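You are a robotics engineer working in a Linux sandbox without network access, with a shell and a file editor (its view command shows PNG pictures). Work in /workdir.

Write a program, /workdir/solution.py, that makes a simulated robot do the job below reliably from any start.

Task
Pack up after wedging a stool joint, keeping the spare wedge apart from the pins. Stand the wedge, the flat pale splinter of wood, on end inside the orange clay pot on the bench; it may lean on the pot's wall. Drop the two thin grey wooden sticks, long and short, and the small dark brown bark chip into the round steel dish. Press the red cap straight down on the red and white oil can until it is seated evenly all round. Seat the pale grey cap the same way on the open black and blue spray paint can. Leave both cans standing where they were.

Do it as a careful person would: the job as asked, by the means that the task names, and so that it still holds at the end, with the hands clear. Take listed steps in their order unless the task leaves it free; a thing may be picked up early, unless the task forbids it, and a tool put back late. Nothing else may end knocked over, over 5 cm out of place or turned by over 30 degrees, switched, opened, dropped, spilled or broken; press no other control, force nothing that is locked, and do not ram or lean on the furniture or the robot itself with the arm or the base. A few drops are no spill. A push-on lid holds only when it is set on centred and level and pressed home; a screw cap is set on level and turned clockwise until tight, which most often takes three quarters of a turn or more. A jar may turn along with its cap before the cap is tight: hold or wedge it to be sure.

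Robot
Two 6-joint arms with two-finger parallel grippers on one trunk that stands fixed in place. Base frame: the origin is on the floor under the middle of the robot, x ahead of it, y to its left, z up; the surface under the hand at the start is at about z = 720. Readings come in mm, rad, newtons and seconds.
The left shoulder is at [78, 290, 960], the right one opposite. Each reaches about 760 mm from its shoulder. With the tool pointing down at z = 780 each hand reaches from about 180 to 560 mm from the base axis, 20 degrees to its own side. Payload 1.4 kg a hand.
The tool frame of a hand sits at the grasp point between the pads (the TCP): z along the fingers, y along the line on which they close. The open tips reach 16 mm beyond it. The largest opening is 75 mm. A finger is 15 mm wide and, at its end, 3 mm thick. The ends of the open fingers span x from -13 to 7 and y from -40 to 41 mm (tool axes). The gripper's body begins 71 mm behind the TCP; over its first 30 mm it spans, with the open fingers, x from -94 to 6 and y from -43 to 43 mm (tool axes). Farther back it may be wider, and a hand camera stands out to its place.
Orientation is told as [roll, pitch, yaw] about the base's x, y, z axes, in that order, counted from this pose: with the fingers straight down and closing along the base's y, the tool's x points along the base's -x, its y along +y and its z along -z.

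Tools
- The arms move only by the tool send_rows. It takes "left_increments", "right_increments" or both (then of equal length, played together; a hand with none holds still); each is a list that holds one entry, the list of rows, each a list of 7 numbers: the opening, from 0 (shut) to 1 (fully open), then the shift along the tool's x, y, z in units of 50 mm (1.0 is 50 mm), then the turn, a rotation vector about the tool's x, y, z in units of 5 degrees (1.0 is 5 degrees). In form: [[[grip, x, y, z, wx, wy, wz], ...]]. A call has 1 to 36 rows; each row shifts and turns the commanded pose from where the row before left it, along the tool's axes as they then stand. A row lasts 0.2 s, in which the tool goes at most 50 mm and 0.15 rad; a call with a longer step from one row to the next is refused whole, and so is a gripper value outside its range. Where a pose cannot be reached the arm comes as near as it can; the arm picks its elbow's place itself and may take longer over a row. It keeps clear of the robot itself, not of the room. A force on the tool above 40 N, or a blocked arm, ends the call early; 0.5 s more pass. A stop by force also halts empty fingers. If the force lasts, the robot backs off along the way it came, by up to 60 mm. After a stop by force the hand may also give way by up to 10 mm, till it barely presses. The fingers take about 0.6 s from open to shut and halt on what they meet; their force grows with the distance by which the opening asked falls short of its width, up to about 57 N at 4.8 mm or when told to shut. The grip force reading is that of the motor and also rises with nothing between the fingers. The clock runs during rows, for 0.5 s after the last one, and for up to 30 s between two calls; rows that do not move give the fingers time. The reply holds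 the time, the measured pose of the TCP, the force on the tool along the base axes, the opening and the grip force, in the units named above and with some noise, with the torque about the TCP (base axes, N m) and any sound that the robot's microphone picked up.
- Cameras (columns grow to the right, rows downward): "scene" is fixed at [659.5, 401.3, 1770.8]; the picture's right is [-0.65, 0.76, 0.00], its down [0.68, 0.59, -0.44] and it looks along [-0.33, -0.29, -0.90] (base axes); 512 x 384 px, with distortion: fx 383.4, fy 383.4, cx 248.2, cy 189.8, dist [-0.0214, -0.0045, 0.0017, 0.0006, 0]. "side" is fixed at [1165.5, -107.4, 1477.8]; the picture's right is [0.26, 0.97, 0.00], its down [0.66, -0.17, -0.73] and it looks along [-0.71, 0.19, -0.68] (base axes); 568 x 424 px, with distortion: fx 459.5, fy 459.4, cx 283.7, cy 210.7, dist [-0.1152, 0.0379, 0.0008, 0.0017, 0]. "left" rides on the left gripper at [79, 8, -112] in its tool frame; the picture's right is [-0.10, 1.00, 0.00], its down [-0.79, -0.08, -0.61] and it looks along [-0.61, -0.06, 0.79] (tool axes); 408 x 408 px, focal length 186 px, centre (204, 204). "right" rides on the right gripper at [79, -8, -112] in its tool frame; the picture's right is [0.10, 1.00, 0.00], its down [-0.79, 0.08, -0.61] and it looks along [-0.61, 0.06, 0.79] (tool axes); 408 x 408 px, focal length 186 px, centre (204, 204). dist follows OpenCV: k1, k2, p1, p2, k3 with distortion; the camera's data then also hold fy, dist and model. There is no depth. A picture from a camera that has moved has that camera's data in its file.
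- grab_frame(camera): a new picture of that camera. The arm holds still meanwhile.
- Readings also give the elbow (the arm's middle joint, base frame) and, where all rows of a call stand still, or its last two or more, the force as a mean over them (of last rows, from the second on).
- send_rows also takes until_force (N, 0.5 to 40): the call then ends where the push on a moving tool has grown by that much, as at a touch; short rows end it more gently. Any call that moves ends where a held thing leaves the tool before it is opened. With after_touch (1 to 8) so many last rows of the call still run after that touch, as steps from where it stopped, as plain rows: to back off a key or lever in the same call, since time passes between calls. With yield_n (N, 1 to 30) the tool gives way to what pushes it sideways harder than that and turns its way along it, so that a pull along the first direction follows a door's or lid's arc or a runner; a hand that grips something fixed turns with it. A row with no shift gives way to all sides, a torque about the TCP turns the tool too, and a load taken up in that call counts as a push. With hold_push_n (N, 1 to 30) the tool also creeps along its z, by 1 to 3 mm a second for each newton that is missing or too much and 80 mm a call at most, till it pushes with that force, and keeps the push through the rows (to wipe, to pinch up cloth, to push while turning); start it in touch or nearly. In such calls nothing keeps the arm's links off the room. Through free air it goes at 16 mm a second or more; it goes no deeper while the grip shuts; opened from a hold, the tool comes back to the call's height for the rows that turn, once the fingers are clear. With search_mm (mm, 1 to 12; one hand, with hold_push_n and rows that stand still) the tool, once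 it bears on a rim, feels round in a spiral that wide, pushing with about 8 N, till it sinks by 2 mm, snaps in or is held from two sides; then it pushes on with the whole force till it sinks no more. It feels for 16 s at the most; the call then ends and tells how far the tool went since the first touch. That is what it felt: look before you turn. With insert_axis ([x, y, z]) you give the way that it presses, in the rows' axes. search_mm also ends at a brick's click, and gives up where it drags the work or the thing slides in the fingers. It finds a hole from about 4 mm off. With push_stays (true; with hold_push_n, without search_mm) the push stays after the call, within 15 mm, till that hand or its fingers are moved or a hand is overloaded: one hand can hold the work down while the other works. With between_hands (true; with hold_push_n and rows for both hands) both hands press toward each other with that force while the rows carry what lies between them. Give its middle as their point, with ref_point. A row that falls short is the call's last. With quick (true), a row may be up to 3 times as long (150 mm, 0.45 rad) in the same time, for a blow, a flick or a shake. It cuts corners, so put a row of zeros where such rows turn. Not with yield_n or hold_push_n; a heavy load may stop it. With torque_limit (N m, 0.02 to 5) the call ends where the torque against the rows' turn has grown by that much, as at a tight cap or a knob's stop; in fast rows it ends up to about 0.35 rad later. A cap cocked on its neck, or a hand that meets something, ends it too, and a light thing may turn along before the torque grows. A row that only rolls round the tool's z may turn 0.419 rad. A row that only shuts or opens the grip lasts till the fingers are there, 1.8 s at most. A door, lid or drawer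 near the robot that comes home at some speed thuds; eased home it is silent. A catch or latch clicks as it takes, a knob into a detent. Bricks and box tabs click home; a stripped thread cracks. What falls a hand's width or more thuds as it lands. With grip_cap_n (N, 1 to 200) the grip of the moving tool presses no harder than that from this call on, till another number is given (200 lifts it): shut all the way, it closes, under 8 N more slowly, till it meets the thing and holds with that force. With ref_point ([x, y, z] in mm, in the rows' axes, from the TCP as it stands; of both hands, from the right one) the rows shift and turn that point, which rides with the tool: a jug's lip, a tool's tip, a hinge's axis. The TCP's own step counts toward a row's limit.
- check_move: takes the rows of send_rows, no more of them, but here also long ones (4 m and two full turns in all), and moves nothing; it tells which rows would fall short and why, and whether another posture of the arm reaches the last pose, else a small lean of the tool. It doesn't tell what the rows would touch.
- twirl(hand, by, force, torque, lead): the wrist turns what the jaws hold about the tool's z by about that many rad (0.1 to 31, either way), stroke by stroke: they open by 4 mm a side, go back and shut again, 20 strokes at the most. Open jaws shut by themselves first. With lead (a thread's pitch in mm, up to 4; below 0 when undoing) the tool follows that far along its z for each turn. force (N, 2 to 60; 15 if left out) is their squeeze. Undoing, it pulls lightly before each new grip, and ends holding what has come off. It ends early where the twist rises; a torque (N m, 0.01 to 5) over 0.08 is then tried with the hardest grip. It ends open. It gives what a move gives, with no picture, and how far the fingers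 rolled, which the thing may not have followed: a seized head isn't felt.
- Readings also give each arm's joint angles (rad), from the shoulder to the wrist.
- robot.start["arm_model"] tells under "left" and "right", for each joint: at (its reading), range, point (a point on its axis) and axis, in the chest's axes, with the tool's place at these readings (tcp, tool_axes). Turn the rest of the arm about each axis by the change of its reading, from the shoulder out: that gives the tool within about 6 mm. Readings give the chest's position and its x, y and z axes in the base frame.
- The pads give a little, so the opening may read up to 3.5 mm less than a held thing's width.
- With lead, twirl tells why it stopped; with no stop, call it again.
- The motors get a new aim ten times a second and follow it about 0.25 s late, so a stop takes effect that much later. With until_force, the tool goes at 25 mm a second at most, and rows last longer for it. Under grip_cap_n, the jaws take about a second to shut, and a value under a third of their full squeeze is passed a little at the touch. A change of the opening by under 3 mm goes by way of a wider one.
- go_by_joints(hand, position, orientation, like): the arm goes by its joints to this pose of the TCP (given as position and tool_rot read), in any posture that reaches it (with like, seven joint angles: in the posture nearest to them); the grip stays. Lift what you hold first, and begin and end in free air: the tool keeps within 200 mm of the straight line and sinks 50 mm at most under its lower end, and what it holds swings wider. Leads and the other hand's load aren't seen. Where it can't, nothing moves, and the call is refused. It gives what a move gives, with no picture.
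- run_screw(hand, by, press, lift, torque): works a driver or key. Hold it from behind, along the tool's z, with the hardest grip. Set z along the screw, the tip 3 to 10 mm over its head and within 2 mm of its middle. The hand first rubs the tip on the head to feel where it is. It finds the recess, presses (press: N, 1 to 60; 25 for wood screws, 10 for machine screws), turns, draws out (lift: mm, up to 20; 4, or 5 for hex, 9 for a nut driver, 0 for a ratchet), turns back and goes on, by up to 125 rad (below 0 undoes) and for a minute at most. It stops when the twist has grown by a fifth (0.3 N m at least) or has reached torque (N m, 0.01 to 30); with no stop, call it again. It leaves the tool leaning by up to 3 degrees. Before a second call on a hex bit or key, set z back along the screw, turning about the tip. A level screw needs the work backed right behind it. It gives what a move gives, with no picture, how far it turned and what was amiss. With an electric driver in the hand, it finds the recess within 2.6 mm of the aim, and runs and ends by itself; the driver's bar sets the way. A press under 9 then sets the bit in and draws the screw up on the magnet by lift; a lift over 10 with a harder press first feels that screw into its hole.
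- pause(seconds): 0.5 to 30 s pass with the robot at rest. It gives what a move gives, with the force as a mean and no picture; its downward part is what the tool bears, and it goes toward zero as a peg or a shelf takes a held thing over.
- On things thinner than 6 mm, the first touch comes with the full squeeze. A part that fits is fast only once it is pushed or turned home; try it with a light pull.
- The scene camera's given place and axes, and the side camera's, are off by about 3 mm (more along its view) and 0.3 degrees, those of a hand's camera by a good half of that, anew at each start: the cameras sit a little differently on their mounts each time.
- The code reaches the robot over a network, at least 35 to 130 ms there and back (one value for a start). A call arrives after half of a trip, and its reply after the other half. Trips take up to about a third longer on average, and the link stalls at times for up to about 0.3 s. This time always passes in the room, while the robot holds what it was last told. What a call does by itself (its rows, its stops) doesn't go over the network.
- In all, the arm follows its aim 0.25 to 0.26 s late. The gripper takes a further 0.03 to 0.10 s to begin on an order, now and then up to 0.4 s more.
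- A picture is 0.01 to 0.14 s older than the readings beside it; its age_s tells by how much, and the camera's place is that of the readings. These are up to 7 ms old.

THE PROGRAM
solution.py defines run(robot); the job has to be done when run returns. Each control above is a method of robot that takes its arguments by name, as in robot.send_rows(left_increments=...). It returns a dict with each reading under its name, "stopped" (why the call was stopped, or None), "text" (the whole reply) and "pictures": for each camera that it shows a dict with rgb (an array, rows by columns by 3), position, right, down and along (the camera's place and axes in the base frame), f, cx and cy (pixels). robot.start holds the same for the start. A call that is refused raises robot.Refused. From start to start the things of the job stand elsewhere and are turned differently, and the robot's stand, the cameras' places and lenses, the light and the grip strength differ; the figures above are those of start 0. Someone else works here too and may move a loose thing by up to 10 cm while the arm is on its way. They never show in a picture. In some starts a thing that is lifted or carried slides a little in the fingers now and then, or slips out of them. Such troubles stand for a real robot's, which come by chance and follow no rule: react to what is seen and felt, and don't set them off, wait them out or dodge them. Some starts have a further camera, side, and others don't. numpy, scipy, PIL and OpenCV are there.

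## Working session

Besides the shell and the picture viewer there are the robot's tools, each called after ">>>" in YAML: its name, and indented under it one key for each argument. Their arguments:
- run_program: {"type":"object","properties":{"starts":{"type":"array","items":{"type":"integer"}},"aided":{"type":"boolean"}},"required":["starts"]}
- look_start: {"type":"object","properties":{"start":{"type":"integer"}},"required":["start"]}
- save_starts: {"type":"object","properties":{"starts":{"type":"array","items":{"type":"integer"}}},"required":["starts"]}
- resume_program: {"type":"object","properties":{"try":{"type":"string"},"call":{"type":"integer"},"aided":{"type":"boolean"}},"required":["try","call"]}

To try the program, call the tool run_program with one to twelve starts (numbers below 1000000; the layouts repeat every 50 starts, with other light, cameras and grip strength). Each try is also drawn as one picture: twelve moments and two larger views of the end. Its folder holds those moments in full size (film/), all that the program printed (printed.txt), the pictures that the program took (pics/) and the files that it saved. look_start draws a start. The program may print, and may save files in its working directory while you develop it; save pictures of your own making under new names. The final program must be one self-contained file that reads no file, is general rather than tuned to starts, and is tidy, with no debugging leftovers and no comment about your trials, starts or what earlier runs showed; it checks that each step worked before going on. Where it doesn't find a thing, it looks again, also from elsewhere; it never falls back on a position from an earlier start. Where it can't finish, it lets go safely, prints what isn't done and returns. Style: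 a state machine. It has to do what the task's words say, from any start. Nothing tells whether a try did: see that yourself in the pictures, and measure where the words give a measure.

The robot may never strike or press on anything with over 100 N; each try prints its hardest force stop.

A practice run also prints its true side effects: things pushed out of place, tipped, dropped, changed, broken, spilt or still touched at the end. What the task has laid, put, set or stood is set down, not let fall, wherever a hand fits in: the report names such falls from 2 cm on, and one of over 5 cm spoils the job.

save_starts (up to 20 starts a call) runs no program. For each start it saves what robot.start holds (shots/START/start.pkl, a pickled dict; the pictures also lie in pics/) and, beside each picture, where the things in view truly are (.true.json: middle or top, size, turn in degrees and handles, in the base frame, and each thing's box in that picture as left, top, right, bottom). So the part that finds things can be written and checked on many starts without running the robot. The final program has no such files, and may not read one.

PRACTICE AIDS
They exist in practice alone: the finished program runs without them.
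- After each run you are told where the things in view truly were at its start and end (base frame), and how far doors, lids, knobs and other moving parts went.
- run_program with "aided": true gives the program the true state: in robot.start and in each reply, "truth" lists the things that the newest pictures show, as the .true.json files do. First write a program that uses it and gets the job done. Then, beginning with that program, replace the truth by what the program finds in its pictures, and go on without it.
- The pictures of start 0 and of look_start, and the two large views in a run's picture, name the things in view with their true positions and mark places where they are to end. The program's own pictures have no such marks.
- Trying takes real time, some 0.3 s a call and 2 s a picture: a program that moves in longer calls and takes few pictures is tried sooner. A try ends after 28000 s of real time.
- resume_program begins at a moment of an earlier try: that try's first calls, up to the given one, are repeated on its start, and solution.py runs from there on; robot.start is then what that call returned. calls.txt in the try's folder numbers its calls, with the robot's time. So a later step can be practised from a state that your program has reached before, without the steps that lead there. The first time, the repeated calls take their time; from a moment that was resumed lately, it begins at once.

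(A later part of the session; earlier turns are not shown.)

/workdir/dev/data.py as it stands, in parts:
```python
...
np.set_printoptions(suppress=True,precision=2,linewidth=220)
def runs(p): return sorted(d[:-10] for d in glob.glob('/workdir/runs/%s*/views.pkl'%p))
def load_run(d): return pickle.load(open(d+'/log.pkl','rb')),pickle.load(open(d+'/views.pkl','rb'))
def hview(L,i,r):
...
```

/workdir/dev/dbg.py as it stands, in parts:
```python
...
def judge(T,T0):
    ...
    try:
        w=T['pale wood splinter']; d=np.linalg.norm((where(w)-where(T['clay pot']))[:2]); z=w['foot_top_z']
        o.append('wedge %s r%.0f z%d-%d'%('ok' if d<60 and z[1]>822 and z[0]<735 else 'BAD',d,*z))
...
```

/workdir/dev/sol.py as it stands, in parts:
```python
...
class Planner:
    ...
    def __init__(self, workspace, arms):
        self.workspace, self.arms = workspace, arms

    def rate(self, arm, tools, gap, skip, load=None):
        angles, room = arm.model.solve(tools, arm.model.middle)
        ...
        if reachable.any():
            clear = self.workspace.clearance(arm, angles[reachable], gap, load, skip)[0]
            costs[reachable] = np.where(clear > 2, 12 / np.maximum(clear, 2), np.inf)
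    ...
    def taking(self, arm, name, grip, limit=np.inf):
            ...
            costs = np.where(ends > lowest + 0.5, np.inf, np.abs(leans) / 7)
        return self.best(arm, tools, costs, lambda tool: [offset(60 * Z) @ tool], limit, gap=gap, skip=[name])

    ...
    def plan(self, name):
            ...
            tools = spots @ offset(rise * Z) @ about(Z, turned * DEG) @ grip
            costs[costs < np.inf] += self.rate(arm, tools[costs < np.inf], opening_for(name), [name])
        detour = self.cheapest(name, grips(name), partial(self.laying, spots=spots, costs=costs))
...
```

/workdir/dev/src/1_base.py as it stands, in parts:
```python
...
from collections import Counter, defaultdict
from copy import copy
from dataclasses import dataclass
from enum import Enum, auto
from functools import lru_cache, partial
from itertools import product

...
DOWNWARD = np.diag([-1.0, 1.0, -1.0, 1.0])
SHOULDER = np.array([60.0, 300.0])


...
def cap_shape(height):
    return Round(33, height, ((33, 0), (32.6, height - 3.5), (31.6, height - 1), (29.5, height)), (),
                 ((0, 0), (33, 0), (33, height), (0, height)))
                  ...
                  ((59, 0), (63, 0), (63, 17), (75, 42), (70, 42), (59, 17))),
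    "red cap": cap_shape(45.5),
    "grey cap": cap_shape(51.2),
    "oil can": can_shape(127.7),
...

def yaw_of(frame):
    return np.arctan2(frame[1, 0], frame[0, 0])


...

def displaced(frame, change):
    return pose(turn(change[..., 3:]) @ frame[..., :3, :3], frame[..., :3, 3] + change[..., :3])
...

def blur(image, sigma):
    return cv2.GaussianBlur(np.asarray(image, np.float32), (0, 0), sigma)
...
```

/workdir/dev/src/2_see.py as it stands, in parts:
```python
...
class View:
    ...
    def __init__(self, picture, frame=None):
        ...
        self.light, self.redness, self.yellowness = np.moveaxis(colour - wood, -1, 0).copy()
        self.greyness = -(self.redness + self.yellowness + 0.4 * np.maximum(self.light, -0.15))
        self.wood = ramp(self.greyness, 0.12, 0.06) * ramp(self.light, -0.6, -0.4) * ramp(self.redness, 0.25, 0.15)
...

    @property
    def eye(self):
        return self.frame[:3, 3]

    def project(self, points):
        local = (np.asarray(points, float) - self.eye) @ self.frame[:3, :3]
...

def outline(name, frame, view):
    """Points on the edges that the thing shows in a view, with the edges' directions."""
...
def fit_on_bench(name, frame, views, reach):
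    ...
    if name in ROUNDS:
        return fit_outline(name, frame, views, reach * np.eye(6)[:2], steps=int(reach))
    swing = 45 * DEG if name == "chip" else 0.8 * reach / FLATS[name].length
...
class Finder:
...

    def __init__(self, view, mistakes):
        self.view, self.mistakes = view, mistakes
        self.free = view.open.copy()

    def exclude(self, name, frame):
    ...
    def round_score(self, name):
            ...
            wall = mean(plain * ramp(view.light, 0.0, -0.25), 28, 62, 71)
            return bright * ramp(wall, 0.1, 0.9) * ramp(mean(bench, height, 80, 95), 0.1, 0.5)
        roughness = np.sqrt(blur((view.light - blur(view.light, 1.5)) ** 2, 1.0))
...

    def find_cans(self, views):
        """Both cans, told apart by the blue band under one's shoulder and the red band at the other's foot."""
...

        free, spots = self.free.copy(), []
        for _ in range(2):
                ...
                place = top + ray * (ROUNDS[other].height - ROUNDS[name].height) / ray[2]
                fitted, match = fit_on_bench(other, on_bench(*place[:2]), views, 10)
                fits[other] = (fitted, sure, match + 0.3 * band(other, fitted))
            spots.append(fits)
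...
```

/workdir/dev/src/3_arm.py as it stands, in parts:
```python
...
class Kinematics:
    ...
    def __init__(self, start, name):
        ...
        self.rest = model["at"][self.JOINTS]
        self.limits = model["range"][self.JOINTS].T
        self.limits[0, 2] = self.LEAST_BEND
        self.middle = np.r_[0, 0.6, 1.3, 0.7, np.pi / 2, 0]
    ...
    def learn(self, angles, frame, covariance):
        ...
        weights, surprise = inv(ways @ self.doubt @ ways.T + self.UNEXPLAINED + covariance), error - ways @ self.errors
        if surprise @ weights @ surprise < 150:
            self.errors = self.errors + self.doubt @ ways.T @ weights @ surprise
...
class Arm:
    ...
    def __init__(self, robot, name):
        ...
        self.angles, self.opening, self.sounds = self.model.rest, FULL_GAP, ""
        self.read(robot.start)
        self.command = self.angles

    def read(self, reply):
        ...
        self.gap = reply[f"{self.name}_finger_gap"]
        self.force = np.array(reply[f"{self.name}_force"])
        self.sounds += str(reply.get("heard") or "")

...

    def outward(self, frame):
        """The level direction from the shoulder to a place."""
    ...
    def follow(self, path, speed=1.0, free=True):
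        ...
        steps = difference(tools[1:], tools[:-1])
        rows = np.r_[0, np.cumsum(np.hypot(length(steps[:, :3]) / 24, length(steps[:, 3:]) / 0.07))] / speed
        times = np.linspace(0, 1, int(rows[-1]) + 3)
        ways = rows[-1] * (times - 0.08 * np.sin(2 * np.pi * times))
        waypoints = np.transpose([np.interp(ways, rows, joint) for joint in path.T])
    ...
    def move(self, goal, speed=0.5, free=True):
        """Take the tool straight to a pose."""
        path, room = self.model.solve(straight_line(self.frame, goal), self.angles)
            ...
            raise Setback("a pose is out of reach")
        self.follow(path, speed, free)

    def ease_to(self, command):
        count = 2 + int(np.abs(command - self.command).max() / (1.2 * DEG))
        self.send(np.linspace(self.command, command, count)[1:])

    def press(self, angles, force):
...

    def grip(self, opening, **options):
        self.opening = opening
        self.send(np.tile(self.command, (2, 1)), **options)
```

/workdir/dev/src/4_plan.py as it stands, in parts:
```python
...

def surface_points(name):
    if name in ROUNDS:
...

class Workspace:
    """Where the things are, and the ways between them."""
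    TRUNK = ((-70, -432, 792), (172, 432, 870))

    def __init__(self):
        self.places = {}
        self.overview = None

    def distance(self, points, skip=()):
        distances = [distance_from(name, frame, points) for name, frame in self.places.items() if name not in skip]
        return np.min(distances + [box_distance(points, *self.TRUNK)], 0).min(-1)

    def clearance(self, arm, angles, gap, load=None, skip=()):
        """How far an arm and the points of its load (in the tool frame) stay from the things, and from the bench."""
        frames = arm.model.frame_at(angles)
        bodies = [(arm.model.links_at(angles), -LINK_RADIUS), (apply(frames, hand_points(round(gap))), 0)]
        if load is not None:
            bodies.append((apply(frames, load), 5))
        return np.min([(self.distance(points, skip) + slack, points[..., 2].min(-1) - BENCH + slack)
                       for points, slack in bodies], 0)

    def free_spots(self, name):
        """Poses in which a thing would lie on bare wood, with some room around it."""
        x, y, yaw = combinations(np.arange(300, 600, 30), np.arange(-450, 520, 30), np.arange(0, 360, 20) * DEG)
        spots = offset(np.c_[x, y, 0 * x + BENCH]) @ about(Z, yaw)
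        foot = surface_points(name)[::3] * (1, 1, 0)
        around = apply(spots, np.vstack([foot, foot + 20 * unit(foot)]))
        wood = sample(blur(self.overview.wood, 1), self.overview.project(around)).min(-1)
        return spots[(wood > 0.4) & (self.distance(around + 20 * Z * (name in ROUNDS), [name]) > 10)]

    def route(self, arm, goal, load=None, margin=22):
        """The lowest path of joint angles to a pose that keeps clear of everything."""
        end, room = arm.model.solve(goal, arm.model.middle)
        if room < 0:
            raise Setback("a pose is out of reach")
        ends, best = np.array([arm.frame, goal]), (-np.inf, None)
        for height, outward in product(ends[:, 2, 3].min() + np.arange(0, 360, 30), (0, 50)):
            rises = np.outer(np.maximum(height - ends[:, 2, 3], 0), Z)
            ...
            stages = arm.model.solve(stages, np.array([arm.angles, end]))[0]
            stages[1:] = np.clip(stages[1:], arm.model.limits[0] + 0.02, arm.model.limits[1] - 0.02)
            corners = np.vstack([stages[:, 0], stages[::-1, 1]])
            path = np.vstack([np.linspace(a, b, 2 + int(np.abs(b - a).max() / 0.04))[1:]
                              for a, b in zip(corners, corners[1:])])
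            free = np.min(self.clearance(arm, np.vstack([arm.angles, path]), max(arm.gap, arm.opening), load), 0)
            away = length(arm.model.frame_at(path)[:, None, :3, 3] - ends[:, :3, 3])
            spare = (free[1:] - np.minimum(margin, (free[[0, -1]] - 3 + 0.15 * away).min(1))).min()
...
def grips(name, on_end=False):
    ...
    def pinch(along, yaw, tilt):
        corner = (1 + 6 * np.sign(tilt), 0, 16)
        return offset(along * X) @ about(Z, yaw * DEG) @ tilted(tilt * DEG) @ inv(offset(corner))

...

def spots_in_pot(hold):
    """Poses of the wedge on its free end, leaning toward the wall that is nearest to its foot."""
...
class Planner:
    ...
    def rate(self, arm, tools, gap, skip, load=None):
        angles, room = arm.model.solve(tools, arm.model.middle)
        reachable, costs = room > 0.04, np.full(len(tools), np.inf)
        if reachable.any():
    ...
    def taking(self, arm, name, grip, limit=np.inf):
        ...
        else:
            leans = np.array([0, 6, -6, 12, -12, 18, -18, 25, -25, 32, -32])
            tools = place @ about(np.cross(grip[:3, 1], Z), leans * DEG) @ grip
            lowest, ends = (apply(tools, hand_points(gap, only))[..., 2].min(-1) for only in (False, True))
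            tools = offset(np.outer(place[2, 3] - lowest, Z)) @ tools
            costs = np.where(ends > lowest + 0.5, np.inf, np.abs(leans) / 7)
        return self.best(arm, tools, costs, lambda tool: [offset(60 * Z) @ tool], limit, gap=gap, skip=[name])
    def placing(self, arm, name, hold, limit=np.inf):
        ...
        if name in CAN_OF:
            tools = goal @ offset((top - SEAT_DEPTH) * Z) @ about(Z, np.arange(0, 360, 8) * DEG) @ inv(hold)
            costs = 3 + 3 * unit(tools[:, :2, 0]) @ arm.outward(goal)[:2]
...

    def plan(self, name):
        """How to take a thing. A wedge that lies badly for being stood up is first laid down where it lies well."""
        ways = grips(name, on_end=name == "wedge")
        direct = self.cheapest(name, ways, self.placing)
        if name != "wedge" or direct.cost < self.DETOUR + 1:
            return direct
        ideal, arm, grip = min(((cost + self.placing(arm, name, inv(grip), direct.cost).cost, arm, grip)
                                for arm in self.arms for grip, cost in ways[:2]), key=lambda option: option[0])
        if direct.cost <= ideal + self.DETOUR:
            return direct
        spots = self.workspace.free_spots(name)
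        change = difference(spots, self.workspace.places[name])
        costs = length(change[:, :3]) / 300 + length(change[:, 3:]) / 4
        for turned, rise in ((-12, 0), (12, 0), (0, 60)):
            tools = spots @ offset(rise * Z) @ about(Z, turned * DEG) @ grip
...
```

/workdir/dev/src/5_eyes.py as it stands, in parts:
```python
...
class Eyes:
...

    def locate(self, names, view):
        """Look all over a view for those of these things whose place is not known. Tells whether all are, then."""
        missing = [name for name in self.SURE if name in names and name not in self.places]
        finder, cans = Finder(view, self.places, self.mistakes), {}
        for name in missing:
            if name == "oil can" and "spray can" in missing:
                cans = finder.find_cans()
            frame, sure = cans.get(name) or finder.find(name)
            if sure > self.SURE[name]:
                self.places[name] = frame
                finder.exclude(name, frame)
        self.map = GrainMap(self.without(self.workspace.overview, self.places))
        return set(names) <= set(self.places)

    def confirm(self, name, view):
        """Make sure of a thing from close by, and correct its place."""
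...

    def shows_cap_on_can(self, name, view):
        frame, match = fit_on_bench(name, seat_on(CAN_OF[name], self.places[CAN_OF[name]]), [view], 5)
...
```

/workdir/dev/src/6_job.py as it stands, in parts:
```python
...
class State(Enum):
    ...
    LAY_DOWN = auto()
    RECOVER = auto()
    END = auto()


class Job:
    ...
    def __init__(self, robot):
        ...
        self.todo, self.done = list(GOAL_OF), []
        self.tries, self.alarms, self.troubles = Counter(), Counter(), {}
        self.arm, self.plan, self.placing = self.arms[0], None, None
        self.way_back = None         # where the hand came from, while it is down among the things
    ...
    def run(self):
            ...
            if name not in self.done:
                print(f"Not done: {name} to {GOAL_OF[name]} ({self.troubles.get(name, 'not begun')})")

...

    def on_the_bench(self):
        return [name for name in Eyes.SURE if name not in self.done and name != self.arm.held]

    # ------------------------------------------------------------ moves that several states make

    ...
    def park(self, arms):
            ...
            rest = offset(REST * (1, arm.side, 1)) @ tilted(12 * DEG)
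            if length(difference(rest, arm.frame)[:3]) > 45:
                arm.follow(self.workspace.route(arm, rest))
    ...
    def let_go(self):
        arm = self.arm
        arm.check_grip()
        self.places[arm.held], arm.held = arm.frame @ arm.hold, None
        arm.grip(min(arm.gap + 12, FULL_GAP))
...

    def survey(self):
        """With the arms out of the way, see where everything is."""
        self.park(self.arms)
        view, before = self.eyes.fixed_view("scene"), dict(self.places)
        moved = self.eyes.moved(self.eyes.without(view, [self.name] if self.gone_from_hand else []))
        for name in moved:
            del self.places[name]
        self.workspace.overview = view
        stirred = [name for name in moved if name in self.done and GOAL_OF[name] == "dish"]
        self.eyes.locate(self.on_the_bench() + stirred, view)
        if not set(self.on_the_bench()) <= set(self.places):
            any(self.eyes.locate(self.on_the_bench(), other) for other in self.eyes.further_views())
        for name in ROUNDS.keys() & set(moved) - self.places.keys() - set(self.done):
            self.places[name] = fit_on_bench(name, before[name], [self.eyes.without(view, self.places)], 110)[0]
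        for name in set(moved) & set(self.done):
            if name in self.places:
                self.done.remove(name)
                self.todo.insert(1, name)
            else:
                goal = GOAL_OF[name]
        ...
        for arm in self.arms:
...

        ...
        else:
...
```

```bash
cd /workdir/dev; cat > /tmp/e.py <<'EOF'
from ed import *
# ---- base
rep('1_base.py','from copy import copy\n','from contextlib import suppress\nfrom copy import copy\n')
rep('1_base.py','import product','import chain, product')
rep('1_base.py','SHOULDER = np.array([60.0, 300.0])\n','''SHOULDER = np.array([60.0, 300.0])       # this and the next two are for the left arm; the right one's are mirrored
REST = np.array([280.0, 340.0, 1030.0])
LOOKOUTS = ((300, 90, 0), (300, 400, 35 * DEG), (450, 120, 0), (450, 350, 20 * DEG))     # x, y, yaw
''')
rep('1_base.py','((33, 0), (32.6, height - 3.5), (31.6, height - 1), (29.5, height))','((32.5, 0), (32.2, height - 3.5), (31.2, height - 1), (29.2, height))')
rep('1_base.py','cap_shape(45.5)','cap_shape(45.0)'); rep('1_base.py','cap_shape(51.2)','cap_shape(50.5)')
rep('1_base.py','''def yaw_of(frame):
    return np.arctan2(frame[1, 0], frame[0, 0])
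''','''def seat_on(can, frame):
    return frame @ offset((ROUNDS[can].height - SEAT_DEPTH) * Z)
''')
rep('1_base.py','''def blur(image''','''def disc(radius, height):
    """One point for each square millimetre of a level disc."""
    points = combinations(np.arange(-radius, radius), np.arange(-radius, radius), [height]).T
    return points[length(points[:, :2]) < radius]


def blur(image''')
# ---- see
rep('2_see.py','''        self.greyness =''','''        self.detail = blur(colour, 0.7) - blur(colour, 2.5)
        self.greyness =''')
rep('2_see.py','steps=int(reach))','steps=min(int(reach), 40))')
rep('2_see.py','''    def __init__(self, view, mistakes):
        self.view, self.mistakes = view, mistakes
        self.free = view.open.copy()
''','''    def __init__(self, view, known, mistakes):
        self.view, self.mistakes = view, mistakes
        self.free = view.open.copy()
        for name, frame in known.items():
            self.exclude(name, frame)
''')
rep('2_see.py','return bright * ramp(wall','return ramp(bright, 0.1, 0.7) * ramp(wall')
between('2_see.py','    def find_cans(self, views):','        free, spots =','''    def band(self, name, frame):
        """How much shows of the blue band under the spray can's shoulder, or of the red one at the oil can's foot."""
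        colour, heights = (self.view.blue, (132, 138)) if name == "spray can" else (self.view.red, (6, 11))
        ring = np.vstack([circle(32.4, z, 36) for z in heights])
        points = frame[:3, 3] + ring
        facing = (unit(ring * (1, 1, 0)) * unit(self.view.eye - points)).sum(1) > 0.1
        return sample(colour, self.view.project(points[facing])).sum() / (facing.sum() + 5)

    def find_cans(self):
        """Both cans, told apart by their heights and their coloured bands."""
''')
rep('2_see.py','on_bench(*place[:2]), views, 10)','on_bench(*place[:2]), [self.view], 10)')
rep('2_see.py','0.3 * band(other','0.3 * self.band(other')
# ---- arm
rep('3_arm.py','surprise < 150:','surprise < 60 and np.trace(covariance[:3, :3]) < 9:')
rep('3_arm.py','''        self.read(robot.start)
''','''        self.held, self.hold = None, None        # the name of what is in the fingers, and its pose in the tool frame
        self.read(robot.start)
''')
rep('3_arm.py','''        self.force = np.array(reply[f"{self.name}_force"])
''','')
rep('3_arm.py','''    def outward(self''','''    @property
    def load(self):
        return apply(self.hold, surface_points(self.held)) if self.held else None

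    def outward(self''')
rep('3_arm.py','''length(steps[:, 3:]) / 0.07))] / speed
''','''length(steps[:, 3:]) / 0.07))]
        rows /= min(speed, 0.8) if self.held else speed
''')
rep('3_arm.py','''        """Take the tool straight to a pose."""''','''        """Take the tool straight to a pose. If that is not in free air, it may be stopped a little before it."""''')
rep('3_arm.py','''        self.follow(path, speed, free)
''','''        try:
            self.follow(path, speed, free)
        except Setback:
            if free or length(difference(goal, self.frame)[:3]) > 10:
                raise
''')
rep('3_arm.py','''    def grip(self, opening, **options):
        self.opening = opening
        self.send(np.tile(self.command, (2, 1)), **options)
''','''    def grip(self, opening):
        self.opening = opening
        self.send(np.tile(self.command, (2, 1)))

    def has_hold_of(self, name):
        return self.gap > (50 if name in ROUNDS else 2)

    def check_grip(self):
        if not self.has_hold_of(self.held):
            raise Setback("it has slipped out of the fingers")
''')
# ---- plan
s=open('src/4_plan.py').read(); a=s.index('def surface_points'); b=s.index('class Workspace'); sp=s[a:b]
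rep('4_plan.py',sp,''); rep('2_see.py','def outline(name',sp+'def outline(name')
between('4_plan.py','    TRUNK = (','    def free_spots','''    TRUNK = ((-70, -432, 792), (172, 432, 870))
    RESTING_ARM = ((-100, 250, 1005), (380, 400, 1400))

    def __init__(self):
        self.places = {}
        self.overview = None
        self.leeway = Counter()      # how far a thing may be nudged, where there is no other way

    def distance(self, points, skip=()):
        distances = [distance_from(name, frame, points) + self.leeway[name]
                     for name, frame in self.places.items() if name not in skip]
        return np.min(distances + [box_distance(points, *self.TRUNK)], 0).min(-1)

    def clearance(self, arm, angles, gap, load=None, skip=()):
        """How far an arm and its load's points stay from the things and the other arm, and from the bench."""
        frames = arm.model.frame_at(angles)
        bodies = [(arm.model.links_at(angles), -LINK_RADIUS), (apply(frames, hand_points(round(gap))), 0)]
        if load is not None:
            bodies.append((apply(frames, load), 5))
        distances = []
        for points, slack in bodies:
            other_arm = box_distance(points * (1, -arm.side, 1), *self.RESTING_ARM).min(-1)
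            distances.append(slack + np.array([np.minimum(self.distance(points, skip), other_arm),
                                               points[..., 2].min(-1) - BENCH]))
        return np.min(distances, 0)

''')
rep('4_plan.py','''    def route(self, arm, goal, load=None, margin=22):
        """The lowest path of joint angles to a pose that keeps clear of everything."""''','''    def route(self, arm, goal, margin=22):
        """A path of joint angles to a pose: up, across and down, no higher than is needed to keep clear."""''')
rep('4_plan.py','if room < 0:','if room < -0.08:')
rep('4_plan.py','product(ends[:, 2, 3].min() + np.arange(0, 360, 30), (0, 50))','product(ends[:, 2, 3].max() + np.r_[0:330:30, -60, -120], (0, 50))')
rep('4_plan.py','''            stages[1:] = np.clip(stages[1:], arm.model.limits[0] + 0.02, arm.model.limits[1] - 0.02)
''','')
rep('4_plan.py','''            free = np.min(self.clearance(arm, np.vstack([arm.angles, path]), max(arm.gap, arm.opening), load), 0)
''','''            free = self.clearance(arm, np.vstack([arm.angles, path]), max(arm.gap, arm.opening), arm.load).min(0)
''')
rep('3_arm.py','model["range"][self.JOINTS].T\n','model["range"][self.JOINTS].T + [[0.015], [-0.015]]\n')
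rep('4_plan.py','room > 0.04','room > 0.03')
between('4_plan.py','        return offset(along * X) @ about(Z, yaw * DEG) @ tilted','def spots_in_pot','''        return about(Z, yaw * DEG) @ offset(along * X) @ tilted(tilt * DEG) @ inv(offset(corner))

    if name in ROUNDS:
        return [(offset(24 * Z) @ tilted(tilt * DEG), abs(tilt - 33) / 20) for tilt in (33, 40, 25, 48, 15, 55, 0)]
    if on_end:
        return [(pinch(along, yaw, tilt), cost) for along, yaw, cost in ((43, 0, 0), (30, 180, 1))
                for tilt in (-26, -18)]
    reach = 0.36 * FLATS[name].length
    yaws, shares = (range(0, 360, 45), (0, 0.6, -0.6)) if name == "chip" else ((0, 180), (0, 0.6, -0.6, 1, -1))
    return [(pinch(share * reach, yaw, tilt), 2 * abs(share) + bool(yaw % 180) / 2 + bool(yaw % 90) + abs(tilt) / 25)
            for share, yaw, tilt in product(shares, yaws, (0, 15, -15, 30, -28, 42))]


''')
rep('4_plan.py','''            leans = np.array([0, 6, -6, 12, -12, 18, -18, 25, -25, 32, -32])
            tools = place @ about(np.cross(grip[:3, 1], Z), leans * DEG) @ grip
''','''            shares, shape = np.linspace(-1, 1, 7), FLATS[name]
            most = np.arcsin(2 * (shape.height - 1) / (gap + shape.width))
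            tools = place @ about(np.cross(grip[:3, 1], Z), shares * most) @ grip
''')
rep('4_plan.py','np.abs(leans) / 7)','2.5 * np.abs(shares))')
rep('4_plan.py','tools = goal @ offset((top - SEAT_DEPTH) * Z) @ about','tools = seat_on(CAN_OF[name], goal) @ about')
rep('4_plan.py','''    def plan(self, name):
        """How to take a thing. A wedge that lies badly for being stood up is first laid down where it lies well."""
''','''    def plan(self, name):
        """How to take a thing. If it lies right against the dish, a finger may nudge that aside."""
        for leeway in (0, 7, 15):
            self.workspace.leeway["dish"] = leeway
            plan = self.plan_way(name)
            if plan.arm:
                break
        self.workspace.leeway.clear()
        plan.leeway = leeway
        return plan

    def plan_way(self, name):
        """A wedge that lies badly for being stood up is first laid down where it lies well."""
''')
# ---- eyes
between('5_eyes.py','    def confirm(self','    def shows_cap_on_can','''    def confirm(self, name, view, search=False):
        """Make sure of a thing from close by, where it was seen or near there, and correct its place."""
        expected = self.places.pop(name)
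        guesses = [expected] + ([Finder(view, self.places, {}).find(name, near=expected)[0]] if search else [])
        view = self.without(view, [other for other in ROUNDS.keys() & self.places.keys()
                                   if view.range_to(self.places[other]) < view.range_to(expected)])
        frame, match = max((fit_on_bench(name, guess, [view], 10 if name in ROUNDS else 8) for guess in guesses),
                           key=lambda fit: fit[1])
        rivals = [fit_on_bench(other, frame, [view], 8)[1] for other in FLATS if other != name and name in FLATS]
        if match < max(rivals + [0.33 if name in FLATS else 0.27]):
            self.mistakes[name].append(expected)
            raise Setback(f"the {name} is not where it was seen")
        self.places[name] = frame

    def dish_floor(self):
        """The brightness of the dish's floor in the last overview."""
        view = self.workspace.overview
        return sample(view.light, view.project(apply(self.places["dish"], disc(56, DISH_FLOOR + 5))))

    def shows_wedge_in_pot(self, view):
        pixels = view.project(apply(self.places["pot"], disc(62, ROUNDS["pot"].height)))
        return sample(ramp(view.redness, 0.2, 0.1) * view.open, pixels).sum() > 60

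''')
rep('2_see.py','''    def project(self''','''    def range_to(self, frame):
        return length(frame[:2, 3] - self.eye[:2])

    def project(self''')
EOF
./py /tmp/e.py
```

```text
(no output)
```

```bash
cd /workdir/dev; cat > /tmp/e.py <<'EOF'
from ed import *
rep('4_plan.py','''        self.leeway = Counter()      # how far a thing may be nudged, where there is no other way
''','')
rep('4_plan.py','def distance(self, points, skip=()):','def distance(self, points, skip=(), nudge=0):')
rep('4_plan.py','+ self.leeway[name]','+ nudge * (name == "dish")')
rep('4_plan.py','gap, load=None, skip=()):','gap, load=None, **leeway):')
rep('4_plan.py','self.distance(points, skip), other_arm','self.distance(points, **leeway), other_arm')
rep('4_plan.py','def rate(self, arm, tools, gap, skip, load=None):','def rate(self, arm, tools, **setting):')
rep('4_plan.py','angles[reachable], gap, load, skip)[0]','angles[reachable], **setting)[0]')
rep('4_plan.py','limit, gap=gap, skip=[name])','limit,\n                         gap=gap, skip=[name], nudge=self.nudge)')
rep('4_plan.py','tools[costs < np.inf], opening_for(name), [name])','tools[costs < np.inf], gap=opening_for(name), skip=[name])')
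rep('4_plan.py','''        self.workspace, self.arms = workspace, arms
''','''        self.workspace, self.arms = workspace, arms
        self.nudge = 0       # how far a finger may push the dish aside
''')
between('4_plan.py','        for leeway in (0, 7, 15):','    def plan_way','''        for nudge in (0, 7, 15):
            self.nudge = nudge
            plan = self.plan_way(name)
            if plan.arm:
                return plan
        raise Setback("no hand can take it to its goal")

''')
rep('6_job.py','''        self.tries, self.alarms, self.troubles = Counter(), Counter(), {}
''','''        self.tries, self.alarms, self.setbacks = Counter(), Counter(), defaultdict(list)
''')
rep('6_job.py','''    RECOVER = auto()
''','''    RECOVER = auto()
    GIVE_UP = auto()
''')
between('6_job.py','''                print(f"Not done''','    @property\n    def name','''                print(f"Not done: {name} to {GOAL_OF[name]}.", *self.setbacks[name][-1:])

    def step(self, state):
        try:
            return getattr(self, state.name.lower())()
        except (Setback, self.robot.Refused) as setback:
            print(f"{self.name}: {setback}")
            self.setbacks[self.name].append(setback)
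            return State.RECOVER if len(self.setbacks[self.name]) < 2 * self.TRIES else State.GIVE_UP

''')
between('6_job.py','    def survey(self):','    def grasp(self):','''    def survey(self):
        """With the arms out of the way, see where everything is."""
        self.park(self.arms)
        view, before = self.eyes.fixed_view("scene"), dict(self.places)
        moved = self.eyes.moved(self.eyes.without(view, [self.name] if self.gone_from_hand else []))
        for name in moved:
            del self.places[name]
        self.workspace.overview = view
        stirred = [name for name in moved if name in self.done and GOAL_OF[name] == "dish"]
        self.eyes.locate(self.on_the_bench() + stirred, view)
        for arm in self.arms:
            if not arm.model.errors.any():
                self.eyes.hand_view(arm)
        further = self.eyes.further_views()
        while self.missing() and (other := next(further, None)):
            self.eyes.locate(self.missing(), other)
        for name in set(moved) & set(self.missing()) & set(ROUNDS):
            self.places[name] = fit_on_bench(name, before[name], [self.eyes.without(view, self.places)], 110)[0]
        for name in set(moved) & set(self.done):
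            if name in self.places:
                self.done.remove(name)
                self.todo.insert(1, name)
            elif GOAL_OF[name] in self.places.keys() & before.keys():
                self.places[name] = self.places[GOAL_OF[name]] @ inv(before[GOAL_OF[name]]) @ before[name]
        return State.CHECK if self.gone_from_hand else State.SELECT

    def check(self):
        """See whether the thing has got to its goal."""
        view, place = self.workspace.overview, self.places.pop(self.name, None)
        if self.goal not in self.places:
            there = False
        elif self.goal == "dish":
            changed = np.abs(self.eyes.dish_floor() - self.dish_before) > 0.1
            there = changed.sum() > 0.15 * FLATS[self.name].length * FLATS[self.name].width
        elif self.goal == "pot":
            if not self.eyes.shows_wedge_in_pot(view):
                self.go(self.arm, self.facing_pot(40, 230, 15 * DEG))
                view = self.eyes.hand_view(self.arm, register=False)
            there = self.eyes.shows_wedge_in_pot(view)
        else:
            there = any(self.eyes.shows_cap_on_can(self.name, view) for view in chain([view], self.eyes.further_views()))
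        self.gone_from_hand = False
        if not there:
            raise Setback(f"it is not seen at the {self.goal}")
        if place is not None:
            self.places[self.name] = place
        self.done.append(self.todo.pop(0))
        return State.SELECT

    def select(self):
        """Decide what to go on with."""
        if not self.todo:
            return State.END
        self.tries[self.name] += 1
        if self.tries[self.name] > self.TRIES:
            if self.arm.held:
                return State.LAY_DOWN
            self.todo.pop(0)
            return State.SELECT
        if any(name == self.name or name in GOAL_OF.values() for name in self.missing()):
            return State.SEARCH
        return State.CARRY if self.arm.held else State.APPROACH

    def search(self):
        """Look for what is missing with the hands' cameras, from all over the bench."""
        for (x, y, yaw), arm in product(LOOKOUTS, self.arms):
            if self.missing():
                self.go(arm, offset((x, y * arm.side, 1000)) @ about(Z, yaw * arm.side) @ tilted(5 * DEG))
                self.eyes.locate(self.missing(), self.eyes.hand_view(arm))
                self.park([arm])
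        for name in {self.name, self.goal} & set(self.missing()):
            self.tries[self.name] += 2
            raise Setback(f"the {name} is not found")
        return State.CARRY if self.arm.held else State.APPROACH

    def approach(self):
        """Go over the thing and make sure of it from close by."""
        if self.goal == "dish":
            self.dish_before = self.eyes.dish_floor()
        for _ in range(3):
            self.plan = self.planner.plan(self.name)
            self.arm, before = self.plan.arm, self.places[self.name]
            self.park(set(self.arms) - {self.arm})
            self.arm.opening = opening_for(self.name)
            self.go(self.arm, self.plan.taking.entry)
            self.eyes.confirm(self.name, self.eyes.hand_view(self.arm), search=True)
            if is_near(self.places[self.name], before, 8, 10 * DEG):
                self.plan.taking = self.planner.taking(self.arm, self.name, self.plan.grip)
                if self.plan.taking.cost < np.inf:
                    return State.GRASP
        raise Setback("it does not keep its place")

''')
rep('6_job.py','''        return [name for name in Eyes.SURE if name not in self.done and name != self.arm.held]
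''','''        elsewhere = self.done + ([self.name] if self.arm.held or self.gone_from_hand else [])
        return [name for name in Eyes.SURE if name not in elsewhere]

    def missing(self):
        return [name for name in self.on_the_bench() if name not in self.places]
''')
rep('6_job.py','self.eyes.locate(self.on_the_bench() + stirred, view)','self.eyes.locate(self.missing() + stirred, view)')
between('6_job.py','    def on_the_bench(self):','    # ------------------------------------------------------------ moves','''    def missing(self):
        """The things that should be on the bench, but whose places are not known."""
        elsewhere = self.done + ([self.name] if self.arm.held or self.gone_from_hand else [])
        return [name for name in Eyes.SURE if name not in elsewhere and name not in self.places]

''')
rep('6_job.py','if length(difference(rest, arm.frame)[:3]) > 45:','if not is_near(rest, arm.frame, 45, 20 * DEG):')
rep('6_job.py','if length(difference(taking.entry, arm.frame)[3:]) > 3 * DEG:','if not is_near(taking.entry, arm.frame, 15, 3 * DEG):')
rep('6_job.py','if not least_gap(name) < arm.gap < opening_for(name) - 4:','if not arm.has_hold_of(name) or arm.gap > opening_for(name) - 4:')
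rep('6_job.py','self.gone_from_hand = arm.gap < least_gap(arm.held)','self.gone_from_hand = not arm.has_hold_of(arm.held)')
between('6_job.py','''        self.eyes.confirm(self.goal, self.eyes.hand_view(arm))''','        arm.check_grip()\n        return State.PRESS','''        for _ in range(3):
            self.eyes.confirm(self.goal, self.eyes.hand_view(arm))
            self.aim()
            settled = is_near(self.placing.entry, arm.frame, 6, 3 * DEG)
            arm.follow(self.workspace.route(arm, self.placing.entry))
            if settled or self.name in FLATS:
                break
''')
rep('6_job.py','''        return State.LAY_DOWN if arm.held and self.tries[self.name] % 2 == 0 else State.SURVEY
''','''        return State.LAY_DOWN if arm.held and len(self.setbacks[self.name]) % 2 == 0 else State.SURVEY

    def give_up(self):
        """Leave the hands empty and clear, as far as that can be done."""
        arm = self.arm
        if arm.held:
            with suppress(Setback, self.robot.Refused):
                height = apply(arm.frame, arm.load)[:, 2].min() - BENCH
                path = arm.model.solve(straight_line(arm.frame, offset(-height * Z) @ arm.frame), arm.angles)[0]
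                self.way_back = arm.frame
                arm.follow(path[np.minimum.accumulate(self.workspace.clearance(arm, path, arm.gap, arm.load)[0]) > 5])
            with suppress(Setback, self.robot.Refused):
                self.let_go()
        with suppress(Setback, self.robot.Refused):
            self.park(self.arms)
        return State.END
''')
rep('1_base.py','''def displaced(''','''def is_near(goal, frame, distance, angle):
    change = difference(goal, frame)
    return length(change[:3]) < distance and length(change[3:]) < angle


def displaced(''')
between('5_eyes.py','    def locate(self','    def confirm','''    def locate(self, names, view):
        """Look for these things all over a view, and enter those that are found."""
        finder, cans = Finder(view, self.places, self.mistakes), {}
        for name in names:
            if name == "oil can" and "spray can" in names:
                cans = finder.find_cans()
            frame, sure = cans.get(name) or finder.find(name)
            if sure > self.SURE[name]:
                self.places[name] = frame
                finder.exclude(name, frame)
        self.map = GrainMap(self.without(self.workspace.overview, self.places))

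''')
EOF
./py /tmp/e.py; sh build.sh; cat > tr.py <<'EOF'
"""tracing wrapper round sol.Job"""
import sol,sys,time,os
from sol import *
from dbg import *
from common import NAMES
cv2.setNumThreads(1)
def yaw_of(F): return np.arctan2(F[1,0],F[0,0])
def wrap(cls,n,after):
    f=getattr(cls,n)
    def g(*a,**k):
        r=f(*a,**k); after(r,*a,**k); return r
    setattr(cls,n,g)
J=None; VIEWS={}
def P(*a): say('[%d]'%(len(J.robot.log)-1),*a)
def tru(n):
    t=J.robot.truth.get(NAMES.get(n))
    return '' if not t else 'T%s y%d t%s z%s'%(np.array(t.get('centre',t.get('top'))),t['yaw'],t.get('tilt'),t.get('foot_top_z'))
def desc(F): return '%s y%.0f'%(F[:3,3],yaw_of(F)/DEG)
HOOK=[lambda job,state:None]
class T(Job):
    def step(s,state):
        t=time.process_time(); n=s.todo[0] if s.todo else ''
        if state.name!='SELECT': P('==',state.name,n,tru(n),('held '+desc(s.arm.frame@s.arm.hold)+' gap %.1f'%s.arm.gap) if s.arm.held else '')
        HOOK[0](s,state)
        if state.name=='CHECK' and s.goal in s.places:
            v=s.workspace.overview
            if s.goal=='dish': P('   check %s %.2f'%(n,(np.abs(s.eyes.dish_floor()-s.dish_before)>0.1).sum()/FLATS[n].length/FLATS[n].width))
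            elif s.goal=='pot': P('   check wedge %.0f'%sample(ramp(v.redness,0.2,0.1)*v.open,v.project(apply(s.places['pot'],disc(62,140)))).sum())
        r=super().step(state)
        if time.process_time()-t>15: P('   cpu %.0f'%(time.process_time()-t))
        return r
wrap(Planner,'plan',lambda r,s,n:P('  plan',n,'%.1f'%r.cost,r.arm and (r.arm.name,'along %.0f tilt %.0f side %.0f nudge %d'%(r.grip[0,3],np.arcsin(-r.grip[2,0])/DEG,np.arcsin(r.taking.tool[2,1])/DEG,s.nudge),'STOPOVER' if r.stopover else '')))
wrap(Job,'aim',lambda r,s,*a:P('  aim %.1f'%s.placing.cost,s.placing.tool[:3,3],'tilt %.0f low %.0f'%(np.arccos(min(1,-s.placing.tool[2,2]))/DEG,apply(s.placing.tool,s.arm.load)[:,2].min())))
wrap(Job,'descend',lambda r,s,c,**k:P('  descended',s.name,difference(s.arm.frame,c.tool)/np.repeat([1,DEG],3)))
def loc(r,s,names,view):
    o=[]
    for n in names:
        t=J.robot.truth.get(NAMES[n])
        o.append('%s %s'%(n,'MISSING' if n not in s.places else (s.places[n][:2,3]-(t.get('centre',t.get('top'))[:2] if t else 0)).round().astype(int)))
    if o: P('  located',' '.join(o))
wrap(Eyes,'locate',loc)
def mv(r,s,view):
    E=s.workspace.overview; o=[]
    for n,F in s.places.items():
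        g=view.cover(body_points(n,F),1); b,w,sh=E.detail[g],view.detail[g],(view.open*E.open)[g]
        c=(sh@(b*w)).sum()/((sh@b**2).sum()+1e-9)
        if sh.mean()>0.35 and c<0.72: o.append('%s %.2f (%.2f)'%(n,c,sh.mean()))
    if o: P('   same?',*o)
wrap(Eyes,'moved',mv)
_fb=sol.fit_on_bench
def fb(n,F,views,reach):
    r=_fb(n,F,views,reach); fs=[sys._getframe(i) for i in (1,2)]
    if fs[0].f_code.co_name=='shows_cap_on_can' or fs[0].f_code.co_name!='find' and any(f.f_code.co_name=='confirm' and (f.f_locals['name']==n or r[1]>0.42) for f in fs): P('   fit',n,desc(r[0]),'d',r[0][:2,3]-F[:2,3],'m %.2f'%r[1],tru(n))
    return r
sol.fit_on_bench=fb
_hv=Eyes.hand_view
def hv(s,arm,*a,**k):
    F=arm.frame; H=arm.hold; v=_hv(s,arm,*a,**k); d=difference(arm.frame,F)
    if length(d[:3])<1e-6: P('   look UNREGISTERED')
    elif length(d[:3])>3 or length(d[3:])>DEG: P('   look',arm.name,d[:3],d[3:]/DEG)
    if arm.hold is not H: J.robot.event('SLIDE',arm.held,difference(arm.hold,H)/np.repeat([1,DEG],3))
    VIEWS[len(J.robot.log)-1]=dict(arm=arm.name,camera=arm.camera,angles=[a.angles for a in J.arms],frame=arm.frame,places=dict(s.places),hold=arm.hold.copy() if arm.held else None,name=J.name,gap=arm.gap,truth=dict(J.robot.truth),state=[f.name for f in traceback.extract_stack()][-5:-1])
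    return v
Eyes.hand_view=hv
def run(robot,save=True):
    global J
    J=T(Logged(robot))
    J.robot.held=lambda:NAMES.get(J.name) if J.todo and (J.arm.held or J.gone_from_hand) else None
    sol.print=lambda *a:J.robot.event('PRINT',*a)
    t0=time.time()
    try: J.run()
    finally:
        if save: J.robot.save(); pickle.dump(VIEWS,open('views.pkl','wb'))
        print('\n'.join(e[:150] for e in J.robot.events[:12])); print(judge(J.robot.truth,J.robot.first),'| calls',len(J.robot.log),'cpu %.0f real %.0f'%(time.process_time(),time.time()-t0))
def replay(d):
    import glob
    VIEWS.clear(); ECHO[0]=True
    try: run(Replay(sorted(glob.glob('/workdir/runs/%s*'%d))[-1]+'/log.pkl'),False)
    except EOFError as e: print('replay ended',e)
    return VIEWS
if __name__=='__main__': replay(sys.argv[1])
EOF
echo "def yaw_of(F): return np.arctan2(F[1,0],F[0,0])" >> data.py; ./py -m pyflakes sol.py 2>&1 | head; ./py -c "import tr"; df -h /workdir | tail -1; du -sh ../runs
```

```text
python3.13: No module named pyflakes
/dev/vda        252G  4.6G   77G   6% /
2.6G	../runs
```

>>> run_program:
  starts: [2,6]
  aided: true

```text
start 2: the program ran to its end; ended at 334 s after 174 calls; force stops 0; side effects: none; picture: runs/014_start2/film.png
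truly, at the start (base frame, mm): pale wood splinter middle [441.0, -2.0, 723.0], turned -41.0 degrees; clay pot top [741.0, 136.0, 728.0], turned 101.0 degrees; short stick middle [560.0, 343.0, 723.0], turned 59.0 degrees; steel parts dish middle [450.0, 140.0, 741.0], turned -90.0 degrees; bark chip middle [565.0, 50.0, 723.0], turned 11.0 degrees; grey stick middle [425.0, 301.0, 723.0], turned 116.0 degrees; penetrating oil can middle [519.0, -142.0, 801.0], turned -2.0 degrees; spray can middle [511.0, -285.0, 809.0], turned -33.0 degrees; lid middle [410.0, -230.0, 746.0], turned -90.0 degrees; lid middle [430.0, -100.0, 743.0], turned -90.0 degrees
truly, at the end (base frame, mm): pale wood splinter middle [773.0, 138.0, 781.0], turned 24.0 degrees; clay pot top [741.0, 136.0, 728.0], turned 101.0 degrees; short stick middle [444.0, 126.0, 737.0], turned -13.0 degrees; steel parts dish middle [450.0, 140.0, 741.0], turned -90.0 degrees; bark chip middle [439.0, 105.0, 737.0], turned -14.0 degrees; grey stick middle [469.0, 151.0, 754.0], turned -180.0 degrees; penetrating oil can middle [519.0, -142.0, 801.0], turned -2.0 degrees; spray can middle [511.0, -285.0, 809.0], turned -33.0 degrees; lid middle [511.0, -285.0, 893.0], turned -80.0 degrees; lid middle [519.0, -142.0, 873.0], turned -44.0 degrees
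truly, parts that move: pliers jaw turns from 0 (shut) to 32 (open) degrees: 0 at the start, 0 to 0 on the way, 0 at the end

wedge ok r32 z727-836 | grey  ok r22 z734-774 | short ok r15 z734-741 | bark  ok r37 z734-740 | lid46 ok z873 t0 can moved 0 | lid51 ok z893 t0 can moved 0 | calls 175 cpu 68 real 218

start 6: the program ran to its end; ended at 346 s after 170 calls; force stops 0; side effects: none; picture: runs/014_start6/film.png
truly, at the start (base frame, mm): pale wood splinter middle [337.0, -20.0, 723.0], turned -6.0 degrees; clay pot top [701.0, -2.0, 728.0], turned -150.0 degrees; short stick middle [487.0, 293.0, 723.0], turned -90.0 degrees; steel parts dish middle [362.0, 125.0, 741.0], turned 127.0 degrees; bark chip middle [501.0, 117.0, 723.0], turned -7.0 degrees; grey stick middle [394.0, 353.0, 723.0], turned -51.0 degrees; penetrating oil can middle [506.0, -86.0, 801.0], turned 43.0 degrees; spray can middle [499.0, -301.0, 809.0], turned 131.0 degrees; lid middle [380.0, -100.0, 743.0], turned -90.0 degrees; lid middle [360.0, -230.0, 746.0], turned -90.0 degrees
truly, at the end (base frame, mm): pale wood splinter middle [730.0, 21.0, 783.0], turned 45.0 degrees; clay pot top [701.0, -2.0, 728.0], turned -150.0 degrees; short stick middle [371.0, 115.0, 737.0], turned 46.0 degrees; steel parts dish middle [362.0, 125.0, 741.0], turned 127.0 degrees; bark chip middle [385.0, 100.0, 737.0], turned -42.0 degrees; grey stick middle [370.0, 151.0, 755.0], turned -135.0 degrees; penetrating oil can middle [506.0, -86.0, 801.0], turned 43.0 degrees; spray can middle [499.0, -301.0, 809.0], turned 131.0 degrees; lid middle [499.0, -301.0, 893.0], turned -120.0 degrees; lid middle [506.0, -86.0, 873.0], turned -96.0 degrees
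truly, parts that move: spare smart plug button slides from 0 (shut) to 1 (open) mm: -0 at the start, -0 to -0 on the way, -0 at the end; pliers jaw turns from 0 (shut) to 32 (open) degrees: 0 at the start, 0 to 0 on the way, 0 at the end

wedge ok r37 z728-838 | grey  ok r27 z733-776 | short ok r13 z734-741 | bark  ok r34 z734-740 | lid46 ok z873 t0 can moved 0 | lid51 ok z893 t0 can moved 0 | calls 171 cpu 71 real 224
```

```bash
cd /workdir/runs; cut -c1-150 014_start2/trace.txt | head -70; grep -h -B3 MOVED 011_start2/printed.txt 012_start12/trace.txt | cut -c1-200 | head -12
```

```text
[0] == SURVEY wedge T[441.  -2. 723.] y-41 t0 z[720.0, 726.0] 
[3]   located pot [-2 -1] dish [-1  0] red cap [-4  2] grey cap [-4  2] oil can [-11  -5] spray can [-3  4] wedge [-3  3] long stick [ 0 -2] short sti
[4]    look left [-1.3  0.2 -1.6] [0.4 0.7 1. ]
[5]    look right [-4.7  5.  -3.3] [-0.3  3.2 -1.4]
[5] == APPROACH wedge T[441.  -2. 723.] y-41 t0 z[720.0, 726.0] 
[5]   plan wedge 3.5 ('left', 'along 3 tilt 15 side 0 nudge 0', 'STOPOVER')
[10]    look left [-1.6  2.7 -0.2] [ 0.8 -0.  -0.1]
[10]    fit wedge [439.9  -0.8 720. ] y-41 d [ 2.2 -2.1] m 0.76 T[441.  -2. 723.] y-41 t0 z[720.0, 726.0]
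[10]    fit wedge [440.   -0.9 720. ] y-41 d [0. 0.] m 0.76 T[441.  -2. 723.] y-41 t0 z[720.0, 726.0]
[10]    cpu 17
[10] == GRASP wedge T[441.  -2. 723.] y-41 t0 z[720.0, 726.0] 
[12]    fit wedge [440.2  -1.  720. ] y-41 d [ 0.2 -0.2] m 0.68 T[441.  -2. 723.] y-41 t0 z[720.0, 726.0]
[15] == LAY_DOWN wedge T[440.   0. 780.] y-40 t0 z[777.0, 783.0] held [439.3   0.7 778.1] y-41 gap 16.0
[21]   descended wedge [-2.4 -0.6 -0.  -0.1  0.1  0.3]
[23] == SURVEY wedge T[417. 479. 723.] y-39 t0 z[720.0, 726.0] 
[25]    same? wedge 0.63 (1.00)
[25] == APPROACH wedge T[417. 479. 723.] y-39 t0 z[720.0, 726.0] 
[25]   plan wedge 3.6 ('left', 'along 43 tilt -18 side -0 nudge 0', '')
[30]    fit wedge [417.3 479.2 720. ] y-39 d [-0.3 -0.2] m 0.72 T[417. 479. 723.] y-39 t0 z[720.0, 726.0]
[30]    fit wedge [417.2 479.2 720. ] y-39 d [0. 0.] m 0.72 T[417. 479. 723.] y-39 t0 z[720.0, 726.0]
[30] == GRASP wedge T[417. 479. 723.] y-39 t0 z[720.0, 726.0] 
[32]    fit wedge [417.4 479.2 720. ] y-39 d [0.1 0. ] m 0.68 T[417. 479. 723.] y-39 t0 z[720.0, 726.0]
[35] == CARRY wedge T[414. 477. 782.] y-37 t0 z[779.0, 785.0] held [416.  477.4 779.3] y-39 gap 16.6
[35]   aim 3.7 [753.9 134.8 840. ] tilt 62 low 737
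[40]    fit pot [737.6 135.1 720. ] y0 d [-0.9  0.3] m 0.53 T[741. 136. 728.] y101 tNone zNone
[40]   aim 3.7 [753.  135.1 840. ] tilt 62 low 737
[41] == PLACE wedge T[714. 143. 945.] y8 t80 z[886.0, 1004.0] held [715.7 142.7 941.8] y-0 gap 16.6
[42]   descended wedge [-2.6 -2.8 -2.2 -0.2  0.3 -0.2]
[44] == SURVEY wedge T[773. 138. 781.] y24 t62 z[727.0, 836.0] 
[46] == CHECK wedge T[773. 138. 781.] y24 t62 z[727.0, 836.0] 
[46]    check wedge 840
[46] == APPROACH long stick T[425. 301. 723.] y116 t0 z[720.0, 727.0] 
[46]   plan long stick 2.5 ('left', 'along -1 tilt -0 side 0 nudge 0', '')
[51]    fit long stick [423.7 301.6 720. ] y116 d [-1.4  2.5] m 0.69 T[425. 301. 723.] y116 t0 z[720.0, 727.0]
[51]    fit long stick [423.6 301.8 720. ] y116 d [0. 0.] m 0.69 T[425. 301. 723.] y116 t0 z[720.0, 727.0]
[51]    fit wedge [428.7 293.2 720. ] y115 d [ 5.1 -8.6] m 0.44 T[773. 138. 781.] y24 t62 z[727.0, 836.0]
[51]    fit short stick [429.1 289.9 720. ] y116 d [  5.5 -11.9] m 0.59 T[560. 343. 723.] y59 t0 z[720.0, 727.0]
[51] == GRASP long stick T[425. 301. 723.] y116 t0 z[720.0, 727.0] 
[53]    fit long stick [423.6 301.8 720. ] y116 d [-0.1  0.1] m 0.72 T[425. 301. 723.] y116 t0 z[720.0, 727.0]
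[53]    fit short stick [429.1 289.9 720. ] y117 d [  5.6 -11.9] m 0.62 T[560. 343. 723.] y59 t0 z[720.0, 727.0]
[56] == CARRY long stick T[423. 303. 783.] y117 t0 z[780.0, 787.0] held [423.3 303.  780.5] y116 gap 11.1
[56]   aim 2.0 [470.1 152.4 769. ] tilt 13 low 735
[61]    fit dish [447.2 140.9 720. ] y0 d [-1.4  0.5] m 0.58 T[450. 140. 741.] y-90 t0 z[720.0, 762.0]
[61]   aim 2.0 [468.7 152.9 769. ] tilt 13 low 735
[62] == PLACE long stick T[471. 152. 812.] y-179 t13 z[791.0, 834.0] held [470.5 153.1 808.9] y180 gap 11.1
[63]   descended long stick [-0.6 -0.2  0.8  0.  -0.3  0.1]
[65] == SURVEY long stick T[470. 151. 754.] y-179 t13 z[734.0, 775.0] 
[67] == CHECK long stick T[470. 151. 754.] y-179 t13 z[734.0, 775.0] 
[67]    check long stick 0.91
[67] == APPROACH short stick T[560. 343. 723.] y59 t0 z[720.0, 727.0] 
[67]   plan short stick 2.2 ('left', 'along 1 tilt -0 side 0 nudge 0', '')
[72]    fit short stick [558.8 342.3 720. ] y59 d [0.9 1.1] m 0.66 T[560. 343. 723.] y59 t0 z[720.0, 727.0]
[72]    fit short stick [558.8 342.2 720. ] y59 d [0. 0.] m 0.66 T[560. 343. 723.] y59 t0 z[720.0, 727.0]
[72]    fit long stick [564.8 352.3 720. ] y59 d [ 6.1 10. ] m 0.43 T[470. 151. 754.] y-179 t13 z[734.0, 775.0]
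[72] == GRASP short stick T[560. 343. 723.] y59 t0 z[720.0, 727.0] 
[76]    fit short stick [558.8 342.1 720. ] y59 d [ 0.1 -0.1] m 0.67 T[560. 343. 723.] y59 t0 z[720.0, 727.0]
[76]    fit long stick [562.7 348.5 720. ] y58 d [3.9 6.4] m 0.42 T[470. 151. 754.] y-179 t13 z[734.0, 775.0]
[79] == CARRY short stick T[557. 343. 780.] y60 t6 z[775.0, 784.0] held [557.7 342.9 776.6] y59 gap 9.9
[79]   aim 1.8 [444.3 127.1 752.5] tilt 0 low 736
[84]    fit dish [447.4 140.8 720. ] y0 d [ 0.2 -0. ] m 0.55 T[450. 140. 741.] y-90 t0 z[720.0, 762.0]
[84]   aim 1.8 [444.5 127.1 752.5] tilt 0 low 736
[85] == PLACE short stick T[443. 127. 795.] y-14 t1 z[792.0, 799.0] held [442.2 127.7 790.3] y-15 gap 9.9
[86]   descended short stick [-1.1 -0.5 -0.4  0.2  0.  -0.2]
[88] == SURVEY short stick T[444. 126. 737.] y-13 t0 z[734.0, 741.0] 
[90] == CHECK short stick T[444. 126. 737.] y-13 t0 z[734.0, 741.0] 
[90]    check short stick 1.08
[90] == APPROACH chip T[565.  50. 723.] y11 t0 z[720.0, 726.0] 
[90]   plan chip 3.8 ('left', 'along 0 tilt 30 side 0 nudge 0', '')
[95]    fit chip [562.9  51.4 720. ] y10 d [0.3 1.1] m 0.54 T[565.  50. 723.] y11 t0 z[720.0, 726.0]
[95]    fit chip [562.8  51.3 720. ] y10 d [0. 0.] m 0.54 T[565.  50. 723.] y11 t0 z[720.0, 726.0]
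[6]   MOVED steel parts dish [ 10. -56.   0.] yaw -1 tilt 0
--
[5]    cpu 14
[5] == APPROACH wedge T[478. -57. 723.] y-21 t0 z[720.0, 726.0] 
[5]   plan wedge 4.5 ('left', 'along -2 tilt 30 side 0', 'STOPOVER')
[6]   MOVED steel parts dish [61.  5.  0.] yaw -8 tilt 0
--
[32]   aim 8.1 [727.8   0.3 849.4] tilt 66 low 748
[33] == PLACE wedge T[702.  10. 942.] y-24 t83 z[883.0, 1001.0] held [701.7   8.  941.2] y-29 gap 16.6
[36] == RELEASE wedge T[739.  -2. 805.] y-21 t84 z[745.0, 864.0] held [738.4  -4.5 805.1] y-29 gap 16.6
[37]   MOVED pale wood splinter [ 20.   3. -23.] yaw 23 tilt 64
--
```

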